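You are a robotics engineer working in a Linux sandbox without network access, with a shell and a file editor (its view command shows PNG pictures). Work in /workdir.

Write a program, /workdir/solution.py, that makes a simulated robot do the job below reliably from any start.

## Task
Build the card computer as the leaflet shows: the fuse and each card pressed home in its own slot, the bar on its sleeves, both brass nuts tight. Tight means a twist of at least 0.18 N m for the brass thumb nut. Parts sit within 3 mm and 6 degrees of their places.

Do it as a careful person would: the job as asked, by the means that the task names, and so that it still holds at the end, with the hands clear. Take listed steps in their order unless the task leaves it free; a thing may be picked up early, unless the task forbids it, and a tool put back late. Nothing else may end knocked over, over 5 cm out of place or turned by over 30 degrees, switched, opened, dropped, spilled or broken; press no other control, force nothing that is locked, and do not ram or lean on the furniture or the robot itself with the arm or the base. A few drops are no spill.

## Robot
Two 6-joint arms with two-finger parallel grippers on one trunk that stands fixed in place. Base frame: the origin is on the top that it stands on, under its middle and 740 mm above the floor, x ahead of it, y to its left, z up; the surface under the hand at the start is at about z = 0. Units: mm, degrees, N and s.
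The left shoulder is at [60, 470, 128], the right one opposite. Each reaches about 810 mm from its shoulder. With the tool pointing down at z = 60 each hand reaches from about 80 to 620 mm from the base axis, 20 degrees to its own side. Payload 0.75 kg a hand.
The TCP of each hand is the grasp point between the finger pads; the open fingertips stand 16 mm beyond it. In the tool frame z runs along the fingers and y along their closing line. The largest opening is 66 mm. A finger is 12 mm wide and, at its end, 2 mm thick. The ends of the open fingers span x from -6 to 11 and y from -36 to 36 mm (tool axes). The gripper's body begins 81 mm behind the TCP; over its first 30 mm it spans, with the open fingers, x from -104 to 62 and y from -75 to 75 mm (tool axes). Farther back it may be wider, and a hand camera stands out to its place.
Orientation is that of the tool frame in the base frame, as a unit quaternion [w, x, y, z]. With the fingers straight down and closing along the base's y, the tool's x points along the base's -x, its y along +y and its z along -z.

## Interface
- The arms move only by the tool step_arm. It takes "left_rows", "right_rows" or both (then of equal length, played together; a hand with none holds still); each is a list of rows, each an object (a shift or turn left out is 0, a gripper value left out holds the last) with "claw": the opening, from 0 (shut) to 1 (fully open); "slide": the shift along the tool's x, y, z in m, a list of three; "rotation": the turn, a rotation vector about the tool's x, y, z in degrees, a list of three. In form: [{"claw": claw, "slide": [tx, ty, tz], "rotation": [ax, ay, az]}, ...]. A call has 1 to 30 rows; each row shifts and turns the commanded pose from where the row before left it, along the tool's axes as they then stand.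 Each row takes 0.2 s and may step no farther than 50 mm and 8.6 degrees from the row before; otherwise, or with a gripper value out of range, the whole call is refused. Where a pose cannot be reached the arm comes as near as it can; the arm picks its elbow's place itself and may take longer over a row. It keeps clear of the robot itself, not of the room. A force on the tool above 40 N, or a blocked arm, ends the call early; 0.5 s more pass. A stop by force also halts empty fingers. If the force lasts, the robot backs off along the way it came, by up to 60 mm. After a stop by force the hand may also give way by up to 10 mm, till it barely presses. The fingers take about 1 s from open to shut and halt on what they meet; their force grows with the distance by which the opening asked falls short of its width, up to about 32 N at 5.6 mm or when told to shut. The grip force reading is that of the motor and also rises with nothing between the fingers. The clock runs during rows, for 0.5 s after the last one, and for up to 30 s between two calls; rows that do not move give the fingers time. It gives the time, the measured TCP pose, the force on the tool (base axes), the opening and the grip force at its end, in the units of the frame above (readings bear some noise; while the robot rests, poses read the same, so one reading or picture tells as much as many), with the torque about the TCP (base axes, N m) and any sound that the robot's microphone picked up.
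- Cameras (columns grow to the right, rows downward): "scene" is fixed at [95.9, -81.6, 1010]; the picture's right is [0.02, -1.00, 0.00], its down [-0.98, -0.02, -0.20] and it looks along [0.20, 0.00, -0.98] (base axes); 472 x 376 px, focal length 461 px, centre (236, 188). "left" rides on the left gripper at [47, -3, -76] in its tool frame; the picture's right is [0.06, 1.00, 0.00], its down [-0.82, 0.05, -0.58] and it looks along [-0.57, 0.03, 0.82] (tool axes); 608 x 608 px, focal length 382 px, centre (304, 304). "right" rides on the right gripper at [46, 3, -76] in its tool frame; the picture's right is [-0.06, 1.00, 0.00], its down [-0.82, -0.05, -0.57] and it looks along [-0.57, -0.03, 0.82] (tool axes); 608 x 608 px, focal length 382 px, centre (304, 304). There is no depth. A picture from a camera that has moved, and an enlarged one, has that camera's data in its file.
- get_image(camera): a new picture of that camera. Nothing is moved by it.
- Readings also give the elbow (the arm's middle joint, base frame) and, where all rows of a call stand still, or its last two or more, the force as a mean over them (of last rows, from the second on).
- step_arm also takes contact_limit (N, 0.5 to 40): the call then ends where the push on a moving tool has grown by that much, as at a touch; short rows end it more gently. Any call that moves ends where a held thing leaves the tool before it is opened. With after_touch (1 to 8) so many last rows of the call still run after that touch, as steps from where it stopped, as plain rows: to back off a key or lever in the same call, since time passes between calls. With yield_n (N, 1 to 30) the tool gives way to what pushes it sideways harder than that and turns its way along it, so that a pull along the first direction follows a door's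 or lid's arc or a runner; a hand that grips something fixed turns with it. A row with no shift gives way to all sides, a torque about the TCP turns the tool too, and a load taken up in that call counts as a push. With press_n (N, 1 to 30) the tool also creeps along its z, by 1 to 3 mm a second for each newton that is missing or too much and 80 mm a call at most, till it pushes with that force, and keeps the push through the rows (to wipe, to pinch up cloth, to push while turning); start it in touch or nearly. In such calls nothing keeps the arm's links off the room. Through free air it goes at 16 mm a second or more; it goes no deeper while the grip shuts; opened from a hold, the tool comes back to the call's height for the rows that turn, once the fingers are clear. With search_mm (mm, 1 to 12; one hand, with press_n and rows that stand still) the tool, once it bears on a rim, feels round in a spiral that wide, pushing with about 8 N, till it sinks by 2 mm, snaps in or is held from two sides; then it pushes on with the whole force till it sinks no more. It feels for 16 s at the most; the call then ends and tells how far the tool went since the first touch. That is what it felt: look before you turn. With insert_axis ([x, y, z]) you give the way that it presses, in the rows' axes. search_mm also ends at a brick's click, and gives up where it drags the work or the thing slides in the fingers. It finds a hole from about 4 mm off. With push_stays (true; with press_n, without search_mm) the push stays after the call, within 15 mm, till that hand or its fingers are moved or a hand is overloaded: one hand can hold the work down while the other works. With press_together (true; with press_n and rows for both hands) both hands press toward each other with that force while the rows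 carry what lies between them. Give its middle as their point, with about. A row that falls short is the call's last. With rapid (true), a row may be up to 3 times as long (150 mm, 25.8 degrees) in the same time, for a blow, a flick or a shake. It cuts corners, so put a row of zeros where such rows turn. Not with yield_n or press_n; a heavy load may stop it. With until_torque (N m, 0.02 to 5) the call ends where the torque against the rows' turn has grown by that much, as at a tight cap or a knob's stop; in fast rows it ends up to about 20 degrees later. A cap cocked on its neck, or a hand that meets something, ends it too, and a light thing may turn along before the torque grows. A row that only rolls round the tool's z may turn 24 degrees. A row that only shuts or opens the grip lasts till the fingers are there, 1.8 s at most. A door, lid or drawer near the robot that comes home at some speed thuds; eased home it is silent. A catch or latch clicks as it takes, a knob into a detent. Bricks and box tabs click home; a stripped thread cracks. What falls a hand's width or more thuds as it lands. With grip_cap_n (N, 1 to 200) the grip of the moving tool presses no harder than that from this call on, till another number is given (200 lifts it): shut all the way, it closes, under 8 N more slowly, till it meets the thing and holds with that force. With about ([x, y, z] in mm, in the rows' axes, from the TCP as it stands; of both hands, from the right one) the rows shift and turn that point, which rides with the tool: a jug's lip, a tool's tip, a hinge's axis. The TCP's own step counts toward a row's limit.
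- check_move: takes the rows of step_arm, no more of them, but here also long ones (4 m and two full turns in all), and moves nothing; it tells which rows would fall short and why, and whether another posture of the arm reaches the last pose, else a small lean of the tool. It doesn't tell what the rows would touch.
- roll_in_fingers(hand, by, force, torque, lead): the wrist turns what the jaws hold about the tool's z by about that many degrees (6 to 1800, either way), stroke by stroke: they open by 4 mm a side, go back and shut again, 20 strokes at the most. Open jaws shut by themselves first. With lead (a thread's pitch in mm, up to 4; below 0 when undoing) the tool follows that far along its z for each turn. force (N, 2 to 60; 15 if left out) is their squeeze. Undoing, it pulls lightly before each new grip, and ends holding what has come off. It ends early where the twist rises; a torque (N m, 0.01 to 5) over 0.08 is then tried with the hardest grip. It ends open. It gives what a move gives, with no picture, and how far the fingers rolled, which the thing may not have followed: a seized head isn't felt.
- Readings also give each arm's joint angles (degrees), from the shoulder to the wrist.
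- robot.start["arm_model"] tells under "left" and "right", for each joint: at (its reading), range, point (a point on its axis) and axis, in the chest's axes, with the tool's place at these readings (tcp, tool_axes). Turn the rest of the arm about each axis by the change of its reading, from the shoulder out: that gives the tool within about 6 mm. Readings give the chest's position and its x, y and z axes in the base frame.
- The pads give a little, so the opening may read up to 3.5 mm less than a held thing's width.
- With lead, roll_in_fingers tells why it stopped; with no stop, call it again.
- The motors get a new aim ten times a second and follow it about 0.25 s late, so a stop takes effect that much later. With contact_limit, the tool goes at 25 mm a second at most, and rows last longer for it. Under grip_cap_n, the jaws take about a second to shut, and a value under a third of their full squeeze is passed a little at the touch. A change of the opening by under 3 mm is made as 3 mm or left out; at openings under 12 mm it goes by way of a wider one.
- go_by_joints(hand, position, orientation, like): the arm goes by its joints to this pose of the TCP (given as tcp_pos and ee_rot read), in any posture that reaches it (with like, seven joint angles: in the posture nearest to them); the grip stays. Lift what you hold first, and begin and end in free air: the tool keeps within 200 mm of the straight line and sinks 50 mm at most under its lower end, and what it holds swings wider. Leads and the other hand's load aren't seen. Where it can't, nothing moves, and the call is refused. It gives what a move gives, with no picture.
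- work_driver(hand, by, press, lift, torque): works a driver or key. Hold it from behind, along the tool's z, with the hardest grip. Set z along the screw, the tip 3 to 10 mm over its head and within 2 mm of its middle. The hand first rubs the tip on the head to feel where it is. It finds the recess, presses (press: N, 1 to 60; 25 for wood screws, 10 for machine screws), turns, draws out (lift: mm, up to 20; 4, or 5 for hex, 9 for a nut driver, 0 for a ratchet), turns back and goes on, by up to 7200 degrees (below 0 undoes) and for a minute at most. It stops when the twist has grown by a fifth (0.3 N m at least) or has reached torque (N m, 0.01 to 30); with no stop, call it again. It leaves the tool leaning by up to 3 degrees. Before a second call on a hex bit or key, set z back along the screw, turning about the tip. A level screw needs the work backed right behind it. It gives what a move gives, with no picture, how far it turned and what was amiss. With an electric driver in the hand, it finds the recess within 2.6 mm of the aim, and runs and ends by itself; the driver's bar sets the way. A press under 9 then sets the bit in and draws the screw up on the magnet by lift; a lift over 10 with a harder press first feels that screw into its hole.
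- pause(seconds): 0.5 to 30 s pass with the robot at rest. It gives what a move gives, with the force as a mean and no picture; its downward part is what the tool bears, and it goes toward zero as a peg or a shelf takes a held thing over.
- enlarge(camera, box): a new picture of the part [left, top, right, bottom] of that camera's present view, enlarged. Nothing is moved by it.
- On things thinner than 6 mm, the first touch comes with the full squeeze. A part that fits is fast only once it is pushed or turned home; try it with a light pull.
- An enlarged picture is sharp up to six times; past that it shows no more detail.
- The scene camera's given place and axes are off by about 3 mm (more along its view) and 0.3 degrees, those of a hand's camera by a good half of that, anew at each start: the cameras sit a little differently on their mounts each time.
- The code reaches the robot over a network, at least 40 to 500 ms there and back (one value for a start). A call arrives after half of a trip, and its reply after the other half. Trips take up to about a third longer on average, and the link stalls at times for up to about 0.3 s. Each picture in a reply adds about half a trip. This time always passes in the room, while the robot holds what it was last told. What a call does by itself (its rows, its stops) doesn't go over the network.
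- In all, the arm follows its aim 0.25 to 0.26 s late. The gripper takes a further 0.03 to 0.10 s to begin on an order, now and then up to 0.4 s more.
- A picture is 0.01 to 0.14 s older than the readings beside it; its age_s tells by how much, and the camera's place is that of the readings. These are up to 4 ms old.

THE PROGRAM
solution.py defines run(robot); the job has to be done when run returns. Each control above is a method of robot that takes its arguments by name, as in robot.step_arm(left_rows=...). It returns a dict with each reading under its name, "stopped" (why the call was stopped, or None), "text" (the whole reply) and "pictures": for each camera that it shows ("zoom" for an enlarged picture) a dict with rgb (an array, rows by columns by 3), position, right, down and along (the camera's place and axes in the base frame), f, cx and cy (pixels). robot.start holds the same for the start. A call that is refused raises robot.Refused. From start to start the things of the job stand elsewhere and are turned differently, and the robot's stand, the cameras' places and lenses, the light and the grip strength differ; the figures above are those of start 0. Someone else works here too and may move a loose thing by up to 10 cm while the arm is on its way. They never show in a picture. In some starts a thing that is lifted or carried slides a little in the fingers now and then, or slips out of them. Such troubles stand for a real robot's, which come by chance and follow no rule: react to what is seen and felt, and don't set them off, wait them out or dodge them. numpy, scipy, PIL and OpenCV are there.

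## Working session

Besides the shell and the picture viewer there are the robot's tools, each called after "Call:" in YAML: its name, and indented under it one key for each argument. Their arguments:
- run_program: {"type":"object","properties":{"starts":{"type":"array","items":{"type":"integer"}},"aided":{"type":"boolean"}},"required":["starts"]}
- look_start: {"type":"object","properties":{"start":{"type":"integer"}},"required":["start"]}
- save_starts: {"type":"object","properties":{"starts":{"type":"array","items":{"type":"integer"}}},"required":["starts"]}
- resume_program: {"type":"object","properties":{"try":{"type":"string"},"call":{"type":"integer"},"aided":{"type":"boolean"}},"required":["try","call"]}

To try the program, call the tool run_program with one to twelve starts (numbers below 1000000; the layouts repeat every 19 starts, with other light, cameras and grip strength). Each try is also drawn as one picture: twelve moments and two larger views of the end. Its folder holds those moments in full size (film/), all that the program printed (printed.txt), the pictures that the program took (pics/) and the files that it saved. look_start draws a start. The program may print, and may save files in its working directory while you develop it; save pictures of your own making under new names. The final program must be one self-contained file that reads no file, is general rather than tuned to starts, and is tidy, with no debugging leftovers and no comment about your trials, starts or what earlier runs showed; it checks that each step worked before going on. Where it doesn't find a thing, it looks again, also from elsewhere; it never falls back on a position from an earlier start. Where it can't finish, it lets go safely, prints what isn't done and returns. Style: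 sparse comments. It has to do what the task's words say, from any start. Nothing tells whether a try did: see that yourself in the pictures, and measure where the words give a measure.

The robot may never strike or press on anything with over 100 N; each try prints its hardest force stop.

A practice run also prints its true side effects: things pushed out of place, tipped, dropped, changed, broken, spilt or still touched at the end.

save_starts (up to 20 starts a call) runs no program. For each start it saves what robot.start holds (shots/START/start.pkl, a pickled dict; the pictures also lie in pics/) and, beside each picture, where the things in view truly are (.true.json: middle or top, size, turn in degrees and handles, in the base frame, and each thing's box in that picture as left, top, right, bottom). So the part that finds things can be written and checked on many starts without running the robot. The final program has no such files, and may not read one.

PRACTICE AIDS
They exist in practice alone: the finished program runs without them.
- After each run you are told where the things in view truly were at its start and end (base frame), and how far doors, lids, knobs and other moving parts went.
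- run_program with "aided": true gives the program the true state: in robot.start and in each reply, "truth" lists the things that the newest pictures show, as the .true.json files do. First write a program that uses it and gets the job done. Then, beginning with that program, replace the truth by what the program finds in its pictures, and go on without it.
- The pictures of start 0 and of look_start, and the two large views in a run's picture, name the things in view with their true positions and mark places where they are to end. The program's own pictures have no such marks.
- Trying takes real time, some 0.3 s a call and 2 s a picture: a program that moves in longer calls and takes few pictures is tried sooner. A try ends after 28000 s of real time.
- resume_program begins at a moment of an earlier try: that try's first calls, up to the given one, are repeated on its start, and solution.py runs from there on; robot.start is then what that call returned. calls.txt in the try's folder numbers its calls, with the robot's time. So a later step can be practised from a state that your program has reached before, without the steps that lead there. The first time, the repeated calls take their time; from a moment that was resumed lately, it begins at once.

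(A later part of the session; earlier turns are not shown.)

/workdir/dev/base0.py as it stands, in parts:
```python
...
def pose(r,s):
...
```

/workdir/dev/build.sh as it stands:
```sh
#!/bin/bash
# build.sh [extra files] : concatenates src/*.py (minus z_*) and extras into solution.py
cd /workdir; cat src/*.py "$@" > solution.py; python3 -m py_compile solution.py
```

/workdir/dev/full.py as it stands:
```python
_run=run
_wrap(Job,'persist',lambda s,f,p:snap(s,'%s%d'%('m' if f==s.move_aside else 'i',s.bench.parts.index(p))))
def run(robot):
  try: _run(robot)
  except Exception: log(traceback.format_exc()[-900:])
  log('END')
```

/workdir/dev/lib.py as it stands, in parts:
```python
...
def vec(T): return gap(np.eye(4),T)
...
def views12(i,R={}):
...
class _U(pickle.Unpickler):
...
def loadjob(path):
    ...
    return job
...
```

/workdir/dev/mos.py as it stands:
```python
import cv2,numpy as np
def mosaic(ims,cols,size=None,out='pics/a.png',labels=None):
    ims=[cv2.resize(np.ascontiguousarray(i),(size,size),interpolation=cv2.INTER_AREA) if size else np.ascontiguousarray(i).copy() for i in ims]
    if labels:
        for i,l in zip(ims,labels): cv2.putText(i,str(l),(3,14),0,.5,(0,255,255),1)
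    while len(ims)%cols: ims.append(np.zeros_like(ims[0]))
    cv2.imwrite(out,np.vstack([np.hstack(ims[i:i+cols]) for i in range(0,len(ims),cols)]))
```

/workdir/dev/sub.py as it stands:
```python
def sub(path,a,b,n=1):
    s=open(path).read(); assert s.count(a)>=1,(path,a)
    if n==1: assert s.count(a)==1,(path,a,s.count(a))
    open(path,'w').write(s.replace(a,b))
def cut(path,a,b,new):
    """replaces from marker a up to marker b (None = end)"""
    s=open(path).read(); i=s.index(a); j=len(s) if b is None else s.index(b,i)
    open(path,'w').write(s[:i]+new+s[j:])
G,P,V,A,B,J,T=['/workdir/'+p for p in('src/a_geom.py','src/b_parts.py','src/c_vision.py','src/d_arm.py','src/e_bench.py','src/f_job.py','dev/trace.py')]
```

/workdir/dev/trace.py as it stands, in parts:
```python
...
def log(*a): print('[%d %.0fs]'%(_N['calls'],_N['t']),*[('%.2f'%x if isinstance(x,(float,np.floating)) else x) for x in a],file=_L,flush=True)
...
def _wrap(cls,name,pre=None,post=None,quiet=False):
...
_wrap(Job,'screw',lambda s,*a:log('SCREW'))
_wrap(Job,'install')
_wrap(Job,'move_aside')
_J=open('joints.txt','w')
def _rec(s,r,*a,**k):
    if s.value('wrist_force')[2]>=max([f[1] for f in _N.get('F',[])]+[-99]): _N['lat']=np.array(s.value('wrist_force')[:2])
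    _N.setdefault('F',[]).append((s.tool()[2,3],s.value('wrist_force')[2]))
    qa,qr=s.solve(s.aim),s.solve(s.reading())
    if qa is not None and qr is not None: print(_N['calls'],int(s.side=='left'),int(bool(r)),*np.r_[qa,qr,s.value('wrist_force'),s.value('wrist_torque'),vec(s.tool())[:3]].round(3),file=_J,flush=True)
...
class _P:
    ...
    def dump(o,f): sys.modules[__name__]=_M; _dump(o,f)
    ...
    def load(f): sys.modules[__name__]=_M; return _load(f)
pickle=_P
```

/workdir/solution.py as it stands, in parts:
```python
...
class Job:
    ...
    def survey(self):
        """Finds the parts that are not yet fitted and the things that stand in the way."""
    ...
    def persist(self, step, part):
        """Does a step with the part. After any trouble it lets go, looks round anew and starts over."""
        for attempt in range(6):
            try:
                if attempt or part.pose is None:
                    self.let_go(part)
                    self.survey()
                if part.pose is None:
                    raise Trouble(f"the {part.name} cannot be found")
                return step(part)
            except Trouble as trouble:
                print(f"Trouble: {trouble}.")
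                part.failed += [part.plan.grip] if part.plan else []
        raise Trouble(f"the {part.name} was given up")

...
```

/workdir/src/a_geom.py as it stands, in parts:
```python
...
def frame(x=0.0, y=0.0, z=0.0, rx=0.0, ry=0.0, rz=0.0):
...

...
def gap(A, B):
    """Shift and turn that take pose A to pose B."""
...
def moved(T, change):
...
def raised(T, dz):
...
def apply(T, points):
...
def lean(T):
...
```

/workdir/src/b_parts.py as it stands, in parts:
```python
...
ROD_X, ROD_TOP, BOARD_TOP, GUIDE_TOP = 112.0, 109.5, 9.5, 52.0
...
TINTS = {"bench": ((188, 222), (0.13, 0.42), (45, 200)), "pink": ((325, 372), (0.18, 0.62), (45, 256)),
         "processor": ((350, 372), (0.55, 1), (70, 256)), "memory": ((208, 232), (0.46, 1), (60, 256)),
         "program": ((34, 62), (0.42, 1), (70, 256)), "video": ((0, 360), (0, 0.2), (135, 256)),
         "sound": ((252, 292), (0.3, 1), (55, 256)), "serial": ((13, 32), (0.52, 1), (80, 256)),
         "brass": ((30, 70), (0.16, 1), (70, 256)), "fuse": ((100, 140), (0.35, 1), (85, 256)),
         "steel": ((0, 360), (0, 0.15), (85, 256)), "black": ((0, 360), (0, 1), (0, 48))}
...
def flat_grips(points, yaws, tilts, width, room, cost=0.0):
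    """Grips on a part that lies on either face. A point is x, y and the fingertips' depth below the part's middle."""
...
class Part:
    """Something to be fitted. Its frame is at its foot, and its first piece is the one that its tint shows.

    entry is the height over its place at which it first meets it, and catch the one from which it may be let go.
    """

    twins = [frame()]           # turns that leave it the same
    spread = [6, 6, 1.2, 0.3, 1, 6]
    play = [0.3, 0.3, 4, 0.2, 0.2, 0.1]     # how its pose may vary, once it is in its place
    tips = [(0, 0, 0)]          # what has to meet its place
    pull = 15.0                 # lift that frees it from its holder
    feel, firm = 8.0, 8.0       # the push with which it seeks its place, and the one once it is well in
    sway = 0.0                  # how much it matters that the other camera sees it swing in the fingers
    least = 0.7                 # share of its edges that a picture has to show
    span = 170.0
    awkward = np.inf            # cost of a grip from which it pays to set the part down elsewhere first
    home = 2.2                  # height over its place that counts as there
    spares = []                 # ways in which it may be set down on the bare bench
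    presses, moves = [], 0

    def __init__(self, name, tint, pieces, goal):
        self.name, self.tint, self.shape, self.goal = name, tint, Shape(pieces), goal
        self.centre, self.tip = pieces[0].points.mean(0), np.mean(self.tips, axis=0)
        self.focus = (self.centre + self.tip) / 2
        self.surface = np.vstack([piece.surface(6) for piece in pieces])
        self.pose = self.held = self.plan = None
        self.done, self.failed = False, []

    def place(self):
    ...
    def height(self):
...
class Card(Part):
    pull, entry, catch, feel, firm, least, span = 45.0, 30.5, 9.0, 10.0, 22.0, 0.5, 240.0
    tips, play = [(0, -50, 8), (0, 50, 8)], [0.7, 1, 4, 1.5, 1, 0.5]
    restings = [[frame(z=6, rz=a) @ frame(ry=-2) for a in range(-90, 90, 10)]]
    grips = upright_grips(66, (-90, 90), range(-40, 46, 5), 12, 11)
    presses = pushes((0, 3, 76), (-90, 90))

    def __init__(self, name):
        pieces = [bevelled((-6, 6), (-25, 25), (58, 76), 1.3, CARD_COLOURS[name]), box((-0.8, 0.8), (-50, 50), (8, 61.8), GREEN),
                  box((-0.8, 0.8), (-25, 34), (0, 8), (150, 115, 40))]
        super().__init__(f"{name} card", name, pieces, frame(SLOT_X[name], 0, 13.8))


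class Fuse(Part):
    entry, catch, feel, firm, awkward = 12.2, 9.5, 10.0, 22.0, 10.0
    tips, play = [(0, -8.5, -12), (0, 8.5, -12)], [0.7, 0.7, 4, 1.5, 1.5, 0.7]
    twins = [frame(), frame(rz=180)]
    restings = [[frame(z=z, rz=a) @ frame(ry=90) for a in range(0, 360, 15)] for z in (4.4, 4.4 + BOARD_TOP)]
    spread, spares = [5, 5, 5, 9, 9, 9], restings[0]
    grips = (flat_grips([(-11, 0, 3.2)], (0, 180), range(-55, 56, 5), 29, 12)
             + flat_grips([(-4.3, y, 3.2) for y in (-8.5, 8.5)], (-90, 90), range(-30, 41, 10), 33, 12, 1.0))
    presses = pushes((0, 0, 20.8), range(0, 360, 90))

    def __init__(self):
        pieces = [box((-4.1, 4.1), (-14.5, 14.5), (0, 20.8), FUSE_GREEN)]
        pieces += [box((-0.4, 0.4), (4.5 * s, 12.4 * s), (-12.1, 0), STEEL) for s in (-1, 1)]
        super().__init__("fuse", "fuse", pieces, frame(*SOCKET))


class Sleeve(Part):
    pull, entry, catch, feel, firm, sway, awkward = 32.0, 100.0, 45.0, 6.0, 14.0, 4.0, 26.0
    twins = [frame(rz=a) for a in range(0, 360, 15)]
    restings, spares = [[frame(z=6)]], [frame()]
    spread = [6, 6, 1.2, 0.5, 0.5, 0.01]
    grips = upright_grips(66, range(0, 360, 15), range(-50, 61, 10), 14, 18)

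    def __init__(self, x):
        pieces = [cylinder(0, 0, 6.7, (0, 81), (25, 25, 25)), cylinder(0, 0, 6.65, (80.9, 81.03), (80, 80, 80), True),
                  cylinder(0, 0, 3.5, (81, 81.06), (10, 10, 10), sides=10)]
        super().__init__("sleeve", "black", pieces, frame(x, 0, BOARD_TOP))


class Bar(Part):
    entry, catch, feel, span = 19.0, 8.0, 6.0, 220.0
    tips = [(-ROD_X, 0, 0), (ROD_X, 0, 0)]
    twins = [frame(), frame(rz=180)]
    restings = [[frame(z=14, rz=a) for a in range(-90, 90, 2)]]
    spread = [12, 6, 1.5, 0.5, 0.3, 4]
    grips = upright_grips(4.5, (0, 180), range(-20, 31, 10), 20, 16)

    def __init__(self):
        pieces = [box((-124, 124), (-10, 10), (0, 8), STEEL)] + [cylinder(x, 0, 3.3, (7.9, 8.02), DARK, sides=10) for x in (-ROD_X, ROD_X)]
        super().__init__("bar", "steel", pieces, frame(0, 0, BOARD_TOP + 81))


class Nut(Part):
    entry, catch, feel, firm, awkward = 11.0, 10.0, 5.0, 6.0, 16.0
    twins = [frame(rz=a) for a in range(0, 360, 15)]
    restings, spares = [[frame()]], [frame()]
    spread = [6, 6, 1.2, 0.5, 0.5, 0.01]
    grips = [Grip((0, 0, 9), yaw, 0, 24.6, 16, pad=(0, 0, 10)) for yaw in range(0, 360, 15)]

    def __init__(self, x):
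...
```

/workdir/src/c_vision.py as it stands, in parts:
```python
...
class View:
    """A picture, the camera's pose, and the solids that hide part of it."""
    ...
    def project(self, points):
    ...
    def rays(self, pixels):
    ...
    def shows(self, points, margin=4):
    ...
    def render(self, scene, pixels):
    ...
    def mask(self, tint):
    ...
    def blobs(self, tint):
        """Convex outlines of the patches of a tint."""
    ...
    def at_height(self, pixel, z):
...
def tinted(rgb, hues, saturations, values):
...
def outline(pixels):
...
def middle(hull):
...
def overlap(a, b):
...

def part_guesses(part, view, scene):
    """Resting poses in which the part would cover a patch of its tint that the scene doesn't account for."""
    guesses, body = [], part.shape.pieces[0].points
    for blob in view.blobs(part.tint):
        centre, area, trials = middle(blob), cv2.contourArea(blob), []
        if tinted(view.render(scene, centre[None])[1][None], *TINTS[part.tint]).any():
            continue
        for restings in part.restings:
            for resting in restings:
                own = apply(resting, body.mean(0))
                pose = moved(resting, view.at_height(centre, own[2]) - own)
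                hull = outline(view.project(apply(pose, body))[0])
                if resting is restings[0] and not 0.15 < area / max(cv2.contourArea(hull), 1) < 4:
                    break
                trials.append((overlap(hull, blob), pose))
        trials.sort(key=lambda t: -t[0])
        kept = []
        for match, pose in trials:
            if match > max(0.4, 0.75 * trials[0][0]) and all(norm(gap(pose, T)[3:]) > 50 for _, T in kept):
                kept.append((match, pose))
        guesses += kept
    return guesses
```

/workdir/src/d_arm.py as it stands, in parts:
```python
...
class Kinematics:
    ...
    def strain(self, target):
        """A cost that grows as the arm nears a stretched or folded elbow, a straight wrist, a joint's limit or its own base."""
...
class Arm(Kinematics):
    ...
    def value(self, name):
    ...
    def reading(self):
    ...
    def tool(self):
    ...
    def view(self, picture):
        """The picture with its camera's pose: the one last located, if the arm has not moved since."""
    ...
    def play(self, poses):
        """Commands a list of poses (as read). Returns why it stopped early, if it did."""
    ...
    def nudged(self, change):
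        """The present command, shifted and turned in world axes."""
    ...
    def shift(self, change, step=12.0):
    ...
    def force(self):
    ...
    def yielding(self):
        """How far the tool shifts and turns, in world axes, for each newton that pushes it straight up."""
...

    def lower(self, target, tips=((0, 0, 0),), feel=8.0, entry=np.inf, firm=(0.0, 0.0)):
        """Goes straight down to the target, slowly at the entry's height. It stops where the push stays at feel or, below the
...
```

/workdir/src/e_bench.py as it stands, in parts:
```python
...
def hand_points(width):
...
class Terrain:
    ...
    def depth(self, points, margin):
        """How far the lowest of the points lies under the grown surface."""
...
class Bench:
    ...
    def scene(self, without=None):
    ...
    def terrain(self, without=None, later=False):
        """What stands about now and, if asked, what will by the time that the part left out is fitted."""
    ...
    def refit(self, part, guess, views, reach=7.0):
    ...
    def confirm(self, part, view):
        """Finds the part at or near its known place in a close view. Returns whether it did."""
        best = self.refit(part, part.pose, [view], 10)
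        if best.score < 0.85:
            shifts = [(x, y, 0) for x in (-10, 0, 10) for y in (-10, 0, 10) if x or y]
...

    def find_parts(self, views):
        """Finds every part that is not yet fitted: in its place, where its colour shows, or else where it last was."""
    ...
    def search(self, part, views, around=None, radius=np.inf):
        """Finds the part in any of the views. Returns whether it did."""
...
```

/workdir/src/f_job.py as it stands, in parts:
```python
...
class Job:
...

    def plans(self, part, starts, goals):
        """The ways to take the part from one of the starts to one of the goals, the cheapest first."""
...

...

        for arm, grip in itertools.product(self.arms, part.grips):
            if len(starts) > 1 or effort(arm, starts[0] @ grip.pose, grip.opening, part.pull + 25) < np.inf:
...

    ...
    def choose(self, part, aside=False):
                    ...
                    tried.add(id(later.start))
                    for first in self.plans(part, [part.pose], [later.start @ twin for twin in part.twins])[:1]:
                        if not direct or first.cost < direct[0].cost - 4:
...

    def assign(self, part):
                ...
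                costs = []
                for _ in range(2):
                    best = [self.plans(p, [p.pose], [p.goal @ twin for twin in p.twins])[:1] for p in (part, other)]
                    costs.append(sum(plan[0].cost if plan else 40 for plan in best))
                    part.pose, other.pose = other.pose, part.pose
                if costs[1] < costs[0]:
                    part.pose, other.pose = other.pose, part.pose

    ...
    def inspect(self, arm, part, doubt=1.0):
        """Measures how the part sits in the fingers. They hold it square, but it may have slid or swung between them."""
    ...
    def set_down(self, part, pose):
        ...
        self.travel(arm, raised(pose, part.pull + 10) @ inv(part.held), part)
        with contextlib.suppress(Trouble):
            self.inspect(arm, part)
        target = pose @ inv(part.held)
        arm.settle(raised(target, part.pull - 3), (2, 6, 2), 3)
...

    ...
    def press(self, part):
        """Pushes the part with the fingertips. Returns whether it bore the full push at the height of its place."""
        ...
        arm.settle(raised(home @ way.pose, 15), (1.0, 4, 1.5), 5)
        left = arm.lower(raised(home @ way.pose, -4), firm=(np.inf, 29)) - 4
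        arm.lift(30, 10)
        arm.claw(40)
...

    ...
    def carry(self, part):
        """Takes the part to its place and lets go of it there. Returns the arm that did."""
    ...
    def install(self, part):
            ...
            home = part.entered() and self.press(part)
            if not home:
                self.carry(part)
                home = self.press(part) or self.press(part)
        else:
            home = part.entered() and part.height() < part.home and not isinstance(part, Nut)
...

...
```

```bash
cd /workdir/dev; cat > t19.py <<'E'
from lib import *
s=16
for cards in (0,1):
    job=loadjob(f'038_start{s}/job_s.pkl'); p=job.bench.parts[6]; p.pose=frame(106.5,24.5,13.9,rz=180-24)@frame(ry=90)@frame(z=-10.4)
    for c in job.bench.parts[:6*cards]: c.pose=c.goal
    ter=job.bench.terrain(p); print(s,'cards',cards,'fuse',p.place(),'blades',-p.pose[:3,2])
    G=[(('w',x,yaw,t),g) for x in (-11,-16,-6) for yaw in (0,180,15,-15,165,195) for t in range(-55,56,5) for g in flat_grips([(x,0,3.2)],(yaw,),(t,),29,12)]
    G+=[(('l',y,yaw,t),g) for y in (-8.5,8.5) for yaw in (-90,90,-75,75,-105,105) for t in range(-55,56,5) for g in flat_grips([(-4.3,y,3.2)],(yaw,),(t,),33,12)]
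    for arm in job.arms:
        d=[]
        for n,g in G:
            T=p.pose@g.pose
            if T[2,2]<-.4 and (c:=arm.strain(T))<np.inf:
                d.append(([round(float(ter.depth(apply(T,q),m))) for q,m in zip(hand_points(round(g.opening)),(0,2,4))],round(c),n,round(180-lean(T))))
        print('  ',arm.side,[x[2] for x in d if max(x[0])<=0],sorted(d,key=lambda x:max(x[0][0]+3,*x[0][1:]))[:3])
E
python3 t19.py; ls ../runs/038_start16 | head -30 | tr '\n' ' '; ls ../runs/038_start16/pics | wc -l; grep -i fuse ../runs/038_start16/log.txt | cut -c1-200 | head -20
```

```text
16 cards 0 fuse [106.5  24.5  13.9] blades [ 0.91 -0.41 -0.  ]
   right [('w', -6, -15, 10), ('w', -6, -15, 15), ('w', -6, -15, 20), ('w', -6, -15, 25), ('w', -6, -15, 30), ('w', -6, -15, 35), ('w', -6, 165, -20), ('w', -6, 165, -15), ('w', -6, 165, -10)] [([-3, -24, -2], 0, ('w', -6, -15, 10), 10), ([-3, -22, -6], 0, ('w', -6, -15, 15), 15), ([-3, -23, -3], 0, ('w', -6, 165, -10), 10)]
   left [] [([9, 27, 105], 4, ('w', -16, 165, -55), 55)]
16 cards 1 fuse [106.5  24.5  13.9] blades [ 0.91 -0.41 -0.  ]
   right [] [([29, 20, 24], 0, ('l', 8.5, 75, -15), 15), ([30, 27, 12], 0, ('l', 8.5, 75, -10), 10), ([33, 27, 30], 1, ('l', 8.5, -90, 20), 20)]
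   left [] [([78, 70, 60], 4, ('w', -16, 165, -55), 55)]
c032.jpg c036.jpg c181.jpg c184.jpg c249.jpg c252.jpg calls.txt f001.jpg f001.pkl f002.jpg f002.pkl f003.jpg f003.pkl f004.jpg f004.pkl f005.jpg f005.pkl f006.jpg f006.pkl film film.png job_f.pkl job_s.pkl joints.txt log.txt pics printed.txt solution.py 246
[28 53s]   search fuse False 
[160 260s]   search fuse True [ 98.4  27.8  10.8  15.5  91.6 -11.9]
[317 487s] FETCH fuse
[317 487s] TROUBLE in choose the fuse is out of reach
[317 487s] LET GO fuse False
[359 571s]   search fuse False 
[359 571s] LET GO fuse False
[387 623s]   search fuse False 
[387 623s] LET GO fuse False
[415 676s]   search fuse False 
[415 676s] LET GO fuse False
[443 727s]   search fuse True [ 115.5   17.9   14.2 -116.3   24.6  114.5]
[443 727s] FETCH fuse
[443 727s] TROUBLE in choose the fuse is out of reach
[443 727s] LET GO fuse False
[472 794s]   search fuse False 
[472 794s] FETCH fuse
[472 794s] TROUBLE in choose the fuse is out of reach
<run_path>.Trouble: the fuse was given up
```

```bash
cd /workdir/dev; cat > /tmp/ed1.py <<'E'
from sub import *
cut(A,"    def lower(self,",None,'''    def wiggle(self, radius):
        turns = np.linspace(0, 2 * np.pi, 9)
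        return self.play([self.nudged([radius * np.cos(a), radius * np.sin(a), 0]) for a in turns] + [self.aim])

    def lower(self, target, tips=((0, 0, 0),), feel=8.0, entry=0.0, firm=(0.0, 0.0)):
        """Goes straight down to the target, slowly at the entry's height. It stops where the push stays at feel or, below the
        first figure of firm, reaches the second. The command allows for the joints' give, so that the push is straight.
        Ends eased off, and returns the height that was left."""
        idle, free, sunk = self.force(), self.reading()[2, 3] - self.aim[2, 3], 0.0
        stalls, left, skew = 0, np.inf, np.zeros(6)
        for count in range(90):
            misses, push = apply(target, tips) - apply(self.tool(), tips), self.force() - idle
            miss, give, behind = misses.mean(0), self.yielding(), self.reading()[2, 3] - self.aim[2, 3]
            limit, patience = (min(firm[1], 35 - idle), 0) if -miss[2] < firm[0] else (feel, 3 if entry else 1)
            stalls = stalls + 1 if push > limit - 1.5 and left + miss[2] < 0.5 else 0
            left, touching = -miss[2], push > 3.5
            free = free if touching else behind
            sunk = behind - free
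            if left < 0.5 or stalls > patience:
                break
            if stalls and entry:
                if self.wiggle(1.0 + stalls):
                    return left
                continue
            change = np.zeros(6)
            if touching:
                change[2] = -give[2] * np.clip(0.8 * (limit + 1 - push), 0, 4)
                sunk -= change[2]
            else:
                drop = min(4 + count, 7, max(0.9 * left, 1))
                if left > entry - 3:
                    astray = norm(misses[:, :2], axis=1).max() > 0.8 and left > entry
                    drop = min(drop, np.clip((left - entry) / 2, 0.8, 4) if astray else max(3, left - entry - 3))
                change = np.r_[0.65 * np.clip(miss[:2], -1.5, 1.5), 0, 0.4 * np.clip(gap(self.tool(), target)[3:], -1, 1)]
                change[:3] -= np.cross(np.radians(change[3:]), self.tool()[:3, :3] @ np.mean(tips, axis=0))
                change = change * np.clip(1 - (entry - left) / 40, 0, 1) - [0, 0, drop, 0, 0, 0]
            wanted = -sunk * give / give[2] * [1, 1, 0, 1, 1, 1]
            if self.shift(change + wanted - skew, 3.0):
                return left
            skew = wanted
        if sunk > 1:
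            self.shift(np.r_[0, 0, sunk, 0, 0, 0] - skew, 8.0)
        return left
''')
sub(J,"firm=(np.inf, 29)) - 4\n","firm=(np.inf, 27)) - 4\n        part.pose = raised(home, left)\n")
sub(J,'''            if not home:
                self.carry(part)
                home = self.press(part) or self.press(part)
''','''            for _ in range(2):
                if not home:
                    self.carry(part)
                    home = self.press(part) or self.press(part)
''')
sub(P,'''    restings = [[frame(z=z, rz=a) @ frame(ry=90) for a in range(0, 360, 15)] for z in (4.4, 4.4 + BOARD_TOP)]
    spread, spares = [5, 5, 5, 9, 9, 9], restings[0]
    grips = (flat_grips([(-11, 0, 3.2)], (0, 180), range(-55, 56, 5), 29, 12)
             + flat_grips([(-4.3, y, 3.2) for y in (-8.5, 8.5)], (-90, 90), range(-30, 41, 10), 33, 12, 1.0))
''','''    spares, *restings = [[frame(z=z, rz=a) @ frame(ry=90) for a in range(0, 360, 15)] for z in (4.4, 5.5, 4.4 + BOARD_TOP)]
    spread = [1.5, 5, 5, 9, 9, 9]
    grips = (flat_grips([(-11, 0, 3.2)], (0, 180), range(-55, 56, 5), 29, 12)
             + flat_grips([(-4.3, y, 3.2) for y in (-8.5, 8.5)], (-90, 90), range(-30, 41, 10), 33, 12, 1.0))
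    rough_grips = (flat_grips([(x, 0, 3.2) for x in (-6, -16)], (0, 180), range(-30, 31, 10), 29, 12, 2.0)
                   + flat_grips([(x, 0, 3.2) for x in (-6, -16)], (-15, 15, 165, 195), range(-30, 31, 10), 30, 11, 5.0))
''')
sub(P,"    presses, moves = [], 0\n","    rough_grips = []            # good enough only to take it there\n    presses, moves = [], 0\n")
sub(J,"def plans(self, part, starts, goals):","def plans(self, part, starts, goals, more_grips=()):")
sub(J,"itertools.product(self.arms, part.grips):","itertools.product(self.arms, [*part.grips, *more_grips]):")
sub(J,"[later.start @ twin for twin in part.twins])[:1]:","[later.start @ twin for twin in part.twins], part.rough_grips)[:1]:")
sub(J,'''        with contextlib.suppress(Trouble):
            self.inspect(arm, part)
        target = pose''','''        if part.plan.grip in part.grips:
            with contextlib.suppress(Trouble):
                self.inspect(arm, part)
        target = pose''')
sub(T,"_wrap(Job,'install')\n","""_wrap(Job,'install')
def _sv(s,views):
    _N['sv']=_N.get('sv',0)+1
    if _N['sv']<4: pickle.dump([(cv2.imencode('.png',v.rgb)[1],v.f,v.centre,v.pose,v.blinds) for v in views],open('views%d.pkl'%_N['sv'],'wb'))
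_wrap(Bench,'find_parts',_sv)
_wrap(Arm,'wiggle',None,lambda s,r,a:log('  wiggle',a,vec(s.tool())[:3],np.array(s.value('wrist_force'))))
""")
E
PYTHONPATH=. python3 /tmp/ed1.py; cat >> lib.py <<'E'
def loadviews(path):
    return [View(dict(rgb=cv2.imdecode(r,1),f=f,cx=c[0]+.5,cy=c[1]+.5),T,B) for r,f,c,T,B in _U(open('/workdir/runs/'+path,'rb')).load()]
E
python3 - <<'E'
import pickle
R=pickle.load(open('/workdir/dev/views12.pkl','rb')); print({k:len(v) for k,v in R.items()})
E
ls /workdir/shots; python3 -c "
import json;d=json.load(open('/workdir/shots/16/pics/000_scene.true.json'));print(str(d)[:1500])"
```

```text
{0: 12, 1: 12, 3: 12, 5: 12, 6: 12, 7: 12, 10: 12, 11: 12, 13: 12, 15: 12, 16: 12, 18: 12}
0
1
10
11
12
13
14
15
16
17
18
19
2
20
21
22
23
24
25
26
27
28
29
3
30
31
32
33
34
35
36
37
4
5
6
7
8
9
{'time_s': 0.0, 'things': [{'name': 'holding bar', 'centre': [336.0, -360.0, 18.0], 'size': [20.0, 248.0, 8.0], 'yaw': -99.0, 'tilt': 0, 'foot_top_z': [14.0, 22.0], 'box': [283, 264, 299, 280]}, {'name': 'spacer sleeve', 'centre': [426.0, 53.0, 46.0], 'size': [14.0, 14.0, 81.0], 'yaw': 100.0, 'tilt': 0, 'foot_top_z': [6.0, 87.0], 'box': [212, 155, 217, 179]}, {'name': 'spacer sleeve', 'centre': [434.0, 8.0, 46.0], 'size': [14.0, 14.0, 81.0], 'yaw': 100.0, 'tilt': 0, 'foot_top_z': [6.0, 87.0], 'box': [225, 159, 230, 183]}, {'name': 'processor card', 'centre': [276.0, -17.0, 44.0], 'size': [100.0, 12.0, 76.0], 'yaw': -106.0, 'tilt': 2, 'foot_top_z': [6.0, 82.0], 'box': [190, 188, 211, 217]}, {'name': 'memory card', 'centre': [184.0, 10.0, 44.0], 'size': [100.0, 12.0, 76.0], 'yaw': -106.0, 'tilt': 2, 'foot_top_z': [6.0, 82.0], 'box': [160, 201, 181, 232]}, {'name': 'program card', 'centre': [338.0, -35.0, 44.0], 'size': [100.0, 12.0, 76.0], 'yaw': -106.0, 'tilt': 2, 'foot_top_z':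 [6.0, 82.0], 'box': [208, 179, 230, 208]}, {'name': 'video card', 'centre': [215.0, 1.0, 44.0], 'size': [100.0, 12.0, 76.0], 'yaw': -106.0, 'tilt': 2, 'foot_top_z': [6.0, 82.0], 'box': [170, 196, 191, 226]}, {'name': 'sound card', 'centre': [307.0, -26.0, 44.0], 'size': [100.0, 12.0, 76.0], 'yaw': -106.0, 'tilt': 2, 'foot_top_z': [6.0, 82.0], 'box': [199, 183, 220, 212]}, {'name': 'serial card', 'centre': [246.0, -8.0, 44.0], 'size': [100.0, 12.0, 76.0], 'yaw': -106.0, 'tilt': 2, 'foot_top_z': [6.0, 82.
```

```bash
cd /workdir/dev; cat > t20.py <<'E'
from lib import *
V=views12(16); b=Bench(); p=b.parts[6]; ims=[]
c=np.array([106.5,24.5,13.9])
for v in V:
    if v.shows(c[None]).any():
        px,d=v.project(c); m=v.mask('fuse')
        crop=lambda im:cv2.resize(cv2.getRectSubPix(im,(110,110),tuple(map(float,px))),(220,220),interpolation=cv2.INTER_NEAREST)
        ims.append(np.vstack([crop(v.rgb[:,:,::-1].copy()),crop(cv2.cvtColor(m*255,cv2.COLOR_GRAY2BGR))]))
        hsv=cv2.cvtColor(cv2.GaussianBlur(v.rgb,(0,0),.7).astype(np.float32),cv2.COLOR_RGB2HSV)
        at=lambda P:hsv[tuple(v.project(np.array(P,float))[0].round().astype(int)[::-1])]
        print(round(d),'fuse',at(c+[0,0,4]),'pcb',at([110,-25,9.5]),at([118,50,9.5]),[(round(m,2),T[:3,3].round()) for m,T in part_guesses(p,v,b.scene(p)) if norm(T[:3,3]-c)<40])
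cv2.imwrite('/tmp/m.jpg',np.hstack(ims[:6]))
print(b.search(p,V),p.pose is not None and (p.place(),-p.pose[:3,2]))
E
python3 t20.py
```

```text
470 fuse [ 42.35   0.08 225.  ] pcb [146.57   0.61 115.  ] [145.45   0.57 116.  ] [(0.4, array([108., -13.,   5.])), (0.4, array([126.,  -2.,   5.]))]
486 fuse [ 42.     0.07 143.  ] pcb [145.35   0.57 124.  ] [144.     0.55 127.  ] []
539 fuse [ 60.     0.07 136.  ] pcb [142.26   0.48 130.  ] [144.17   0.55 132.  ] []
582 fuse [110.36   0.23 240.  ] pcb [134.67   0.29 156.  ] [144.47   0.57 133.  ] [(0.62, array([102.,   7.,  14.])), (0.62, array([122.,  12.,  14.])), (0.47, array([119.,   2.,  14.])), (0.47, array([105.,  17.,  14.])), (0.67, array([100.,  14.,  14.])), (0.67, array([120.,  20.,  14.])), (0.52, array([118.,  10.,  14.])), (0.52, array([103.,  24.,  14.]))]
641 fuse [ 76.36   0.09 123.  ] pcb [ 52.5    0.08 208.  ] [143.23   0.54 114.  ] []
471 fuse [112.65   0.31 160.  ] pcb [144.59   0.6  101.  ] [142.35   0.54  95.  ] [(0.74, array([129.,  19.,   5.])), (0.74, array([111.,  30.,   5.])), (0.69, array([111.,  19.,   5.])), (0.69, array([129.,  30.,   5.])), (0.6, array([108.,  22.,   5.])), (0.6, array([128.,  27.,   5.])), (0.59, array([125.,  17.,   5.])), (0.59, array([111.,  32.,   5.])), (0.47, array([115.,  14.,   5.])), (0.47, array([121.,  34.,   5.])), (0.71, array([119.,  23.,  14.])), (0.71, array([101.,  33.,  14.])), (0.69, array([101.,  23.,  14.])), (0.69, array([119.,  33.,  14.]))]
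370 fuse [108.98   0.28 177.  ] pcb [146.25   0.59 109.  ] [145.57   0.55 110.  ] [(0.88, array([123.,  27.,   5.])), (0.88, array([103.,  32.,   5.])), (0.72, array([106.,  22.,   5.])), (0.72, array([120.,  37.,   5.])), (0.66, array([116.,  19.,   5.])), (0.66, array([110.,  40.,   5.]))]
362 fuse [118.     0.41 146.  ] pcb [145.     0.61  99.  ] [ 0.    0.25 16.  ] [(0.73, array([124.,  17.,   5.])), (0.73, array([104.,  22.,   5.])), (0.63, array([107.,  12.,   5.])), (0.63, array([122.,  27.,   5.])), (0.61, array([117.,   9.,   5.])), (0.61, array([112.,  30.,   5.]))]
449 fuse [106.5    0.24 165.  ] pcb [ 42.86   0.07 209.  ] [144.83   0.57 101.  ] [(0.83, array([123.,  30.,   5.])), (0.83, array([103.,  35.,   5.])), (0.73, array([107.,  24.,   5.])), (0.73, array([118.,  42.,   5.]))]
491 fuse [108.     0.25 177.  ] pcb [ 40.     0.08 224.  ] [143.39   0.55 108.  ] [(0.74, array([128.,  29.,   5.])), (0.74, array([108.,  34.,   5.])), (0.74, array([111.,  24.,   5.])), (0.74, array([125.,  39.,   5.])), (0.57, array([121.,  22.,   5.])), (0.57, array([115.,  42.,   5.])), (0.74, array([97., 31., 14.])), (0.74, array([118.,  31.,  14.])), (0.69, array([102.,  22.,  14.])), (0.69, array([112.,  40.,  14.]))]
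507 fuse [102.63   0.22 171.  ] pcb [ 40.     0.09 130.  ] [138.     0.58 103.  ] [(0.71, array([111.,  29.,   5.])), (0.71, array([126.,  44.,   5.])), (0.71, array([128.,  33.,   5.])), (0.71, array([108.,  39.,   5.])), (0.58, array([121.,  26.,   5.])), (0.58, array([116.,  46.,   5.])), (0.78, array([106.,  39.,   5.])), (0.78, array([126.,  39.,   5.])), (0.77, array([111.,  30.,   5.])), (0.77, array([121.,  48.,   5.]))]
False False
```

View /tmp/m.jpg

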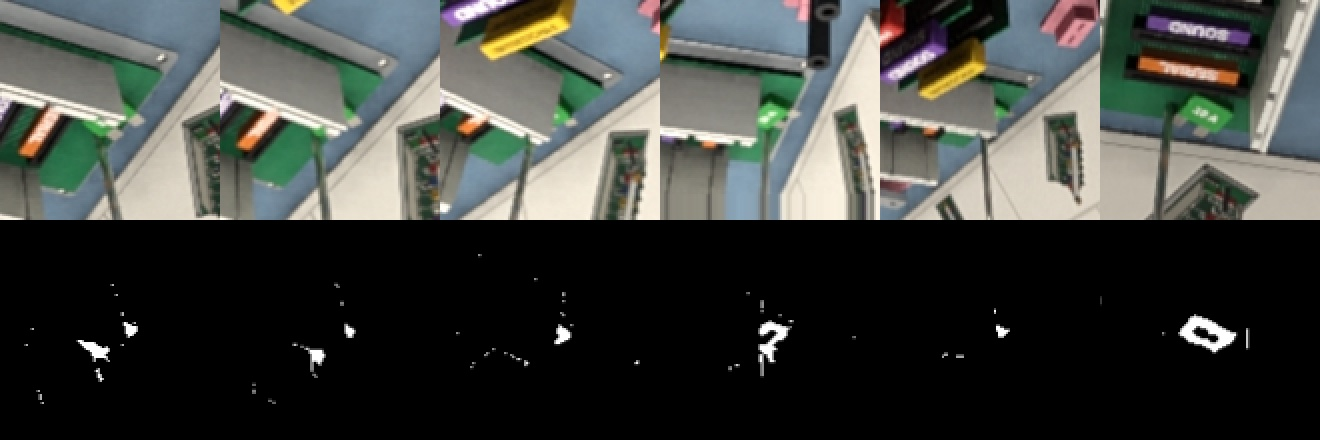

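```bash
cd /workdir/dev; cat > /tmp/ed2.py <<'E'
from sub import *
cut(V,"def part_guesses(",None,'''def part_guesses(part, view, scene):
    """Resting poses in which the part would cover a patch of its tint that the scene doesn't account for."""
    guesses, body = [], part.shape.pieces[0].points
    for blob in view.blobs(part.tint):
        centre, area, trials = middle(blob), cv2.contourArea(blob), []
        distance, colour = view.render(scene, centre[None])
        if tinted(colour[None], *TINTS[part.tint]).any():
            continue
        behind = view.pose[2, 3] + distance[0] * view.rays(centre[None])[0, 2]
        for resting in part.restings:
            own = apply(resting, body.mean(0))
            floor = behind if own[2] < 10 and 0 < behind < BOARD_TOP + 1 else 0
            pose = moved(resting, view.at_height(centre, own[2] + floor) - own)
            hull = outline(view.project(apply(pose, body))[0])
            if resting is part.restings[0] and not 0.15 < area / max(cv2.contourArea(hull), 1) < 4:
                break
            trials.append((overlap(hull, blob), pose))
        trials.sort(key=lambda t: -t[0])
        kept = []
        for match, pose in trials:
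            if match > max(0.4, 0.75 * trials[0][0]) and all(norm(gap(pose, T)[3:]) > 50 for _, T in kept):
                kept.append((match, pose))
        guesses += kept
    return guesses
''')
sub(P,'''    spares, *restings = [[frame(z=z, rz=a) @ frame(ry=90) for a in range(0, 360, 15)] for z in (4.4, 5.5, 4.4 + BOARD_TOP)]
    spread = [1.5, 5, 5, 9, 9, 9]
''','''    spares = restings = [frame(z=4.4, rz=a) @ frame(ry=90) for a in range(0, 360, 15)]
    spread, lookalikes = [1.8, 5, 5, 9, 9, 9], [frame(z=20.8, rx=180)]
''')
sub(P,"[[frame(z=6, rz=a) @ frame(ry=-2) for a in range(-90, 90, 10)]]","[frame(z=6, rz=a) @ frame(ry=-2) for a in range(-90, 90, 10)]")
sub(P,"[[frame(z=6)]], [frame()]","[frame(z=6)], [frame()]")
sub(P,"[[frame(z=14, rz=a) for a in range(-90, 90, 2)]]","[frame(z=14, rz=a) for a in range(-90, 90, 2)]")
sub(P,"restings, spares = [[frame()]], [frame()]","restings = spares = [frame()]")
sub(P,"    spread = [6, 6, 1.2, 0.3, 1, 6]\n","    lookalikes = []             # turns that are easily mistaken for it\n    spread = [6, 6, 1.2, 0.3, 1, 6]\n")
sub(B,"        best = self.refit(part, part.pose, [view], 10)\n","        best = max((self.refit(part, part.pose @ T, [view], 10) for T in [frame()] + part.lookalikes), key=lambda fit: fit.score)\n")
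E
PYTHONPATH=. python3 /tmp/ed2.py; cat > t21.py <<'E'
from lib import *
import json
from multiprocessing import Pool
def truth(s):
    T={}
    for st in (s,s+19):
      for c in ('scene','left','right'):
        try: th=json.load(open(f'/workdir/shots/{st}/pics/000_{c}.true.json'))['things']
        except Exception: continue
        for t in th: T[(t['name'],tuple(np.round(np.array(t['centre'])/12)))]=t
    return list(T.values())
def one(s):
    V=views12(s); b=Bench(); b.find_parts(V); th=truth(s)
    bd=[t for t in th if 'board' in t['name'] or 'computer' in t['name']]
    f=[t for t in th if 'fuse' in t['name'] and 'holder' not in t['name']]
    p=b.parts[6]
    return s,[q.name for q in b.parts if q.pose is None],None if p.pose is None else (p.place().round(1),-p.pose[:3,2].round(2)),[(t['name'],t['centre'],t['yaw'],t['tilt']) for t in f[:1]+bd[:1]]
with Pool(6) as P:
    for r in P.map(one,[0,1,3,5,6,7,10,11,13,15,16,18]): print(*r)
E
time python3 t21.py
```

```text
0 [] (array([63. , 73.6,  5.2]), array([-0.  ,  0.97, -0.26])) [('green blade fuse', [402.0, -17.0, 5.0], 1.0, 75)]
1 [] (array([153.9,   4.7,   3.7]), array([ 0.1 , -0.99,  0.02])) [('green blade fuse', [444.0, -149.0, 4.0], -174.0, 90)]
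3 [] (array([133.5, 318.4,   4.6]), array([-0.65,  0.76, -0.01])) [('green blade fuse', [470.0, 225.0, 4.0], 41.0, 90)]
5 [] (array([-43.3, 266.5,   4.2]), array([-0.32, -0.95,  0.01])) [('green blade fuse', [195.0, 113.0, 4.0], 162.0, 90), ('computer leaflet', [521.0, -206.0, 133.0], -100.0, 0)]
6 [] (array([-231.5,  182.4,    4.2]), array([-0.05,  0.99, -0.12])) [('green blade fuse', [108.0, 91.0, 4.0], 2.0, 90)]
7 [] (array([201.1, 175.2,   3.8]), array([ 0.33, -0.94,  0.02])) [('green blade fuse', [542.0, -29.0, 4.0], -160.0, 90)]
10 [] (array([-114.4,   74.6,    5.3]), array([-0.01, -1.  ,  0.04])) [('green blade fuse', [225.0, -29.0, 9.0], 179.0, 105)]
11 [] (array([ 107.3, -184.5,    4.5]), array([-0.36,  0.93,  0.03])) [('green blade fuse', [396.0, -376.0, 4.0], 21.0, 90), ('computer leaflet', [593.0, -296.0, 133.0], -96.0, 0)]
13 [] (array([119.3,  74.9,   5.6]), array([-0.26, -0.94,  0.23])) [('green blade fuse', [457.0, -27.0, 8.0], 166.0, 102)]
15 [] (array([129.8, -76.5,   4.6]), array([-0.61,  0.76,  0.23])) [('green blade fuse', [465.0, -171.0, 8.0], 37.0, 101)]
16 [] (array([105.9,  22.4,  13.5]), array([ 0.94, -0.34, -0.09])) [('green blade fuse', [452.0, -178.0, 14.0], -113.0, 90), ('computer leaflet', [587.0, -267.0, 133.0], -89.0, 0)]
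18 [] (array([101. , 323.8,   4. ]), array([-0.99, -0.17, -0.02])) [('green blade fuse', [385.0, 177.0, 4.0], 99.0, 90)]
real	0m39.234s
user	1m15.176s
sys	0m1.686s
```

```bash
cd /workdir/dev; cat > /tmp/ed3.py <<'E'
from sub import *
sub(J,'''        self.survey()
        for part in self.bench.parts:
            if part.spares and''','''        while self.surveys < 3 and any(part.pose is None for part in self.bench.parts):
            self.survey()
        for part in self.bench.parts:
            if part.spares and''')
E
PYTHONPATH=. python3 /tmp/ed3.py; cd ..; dev/build.sh dev/trace.py dev/full.py; python3 -m pyflakes solution.py 2>/dev/null | head -5; python3 -c "exec(open('/workdir/solution.py').read().split('import pickle,os')[0])"
```

```text
(no output)
```

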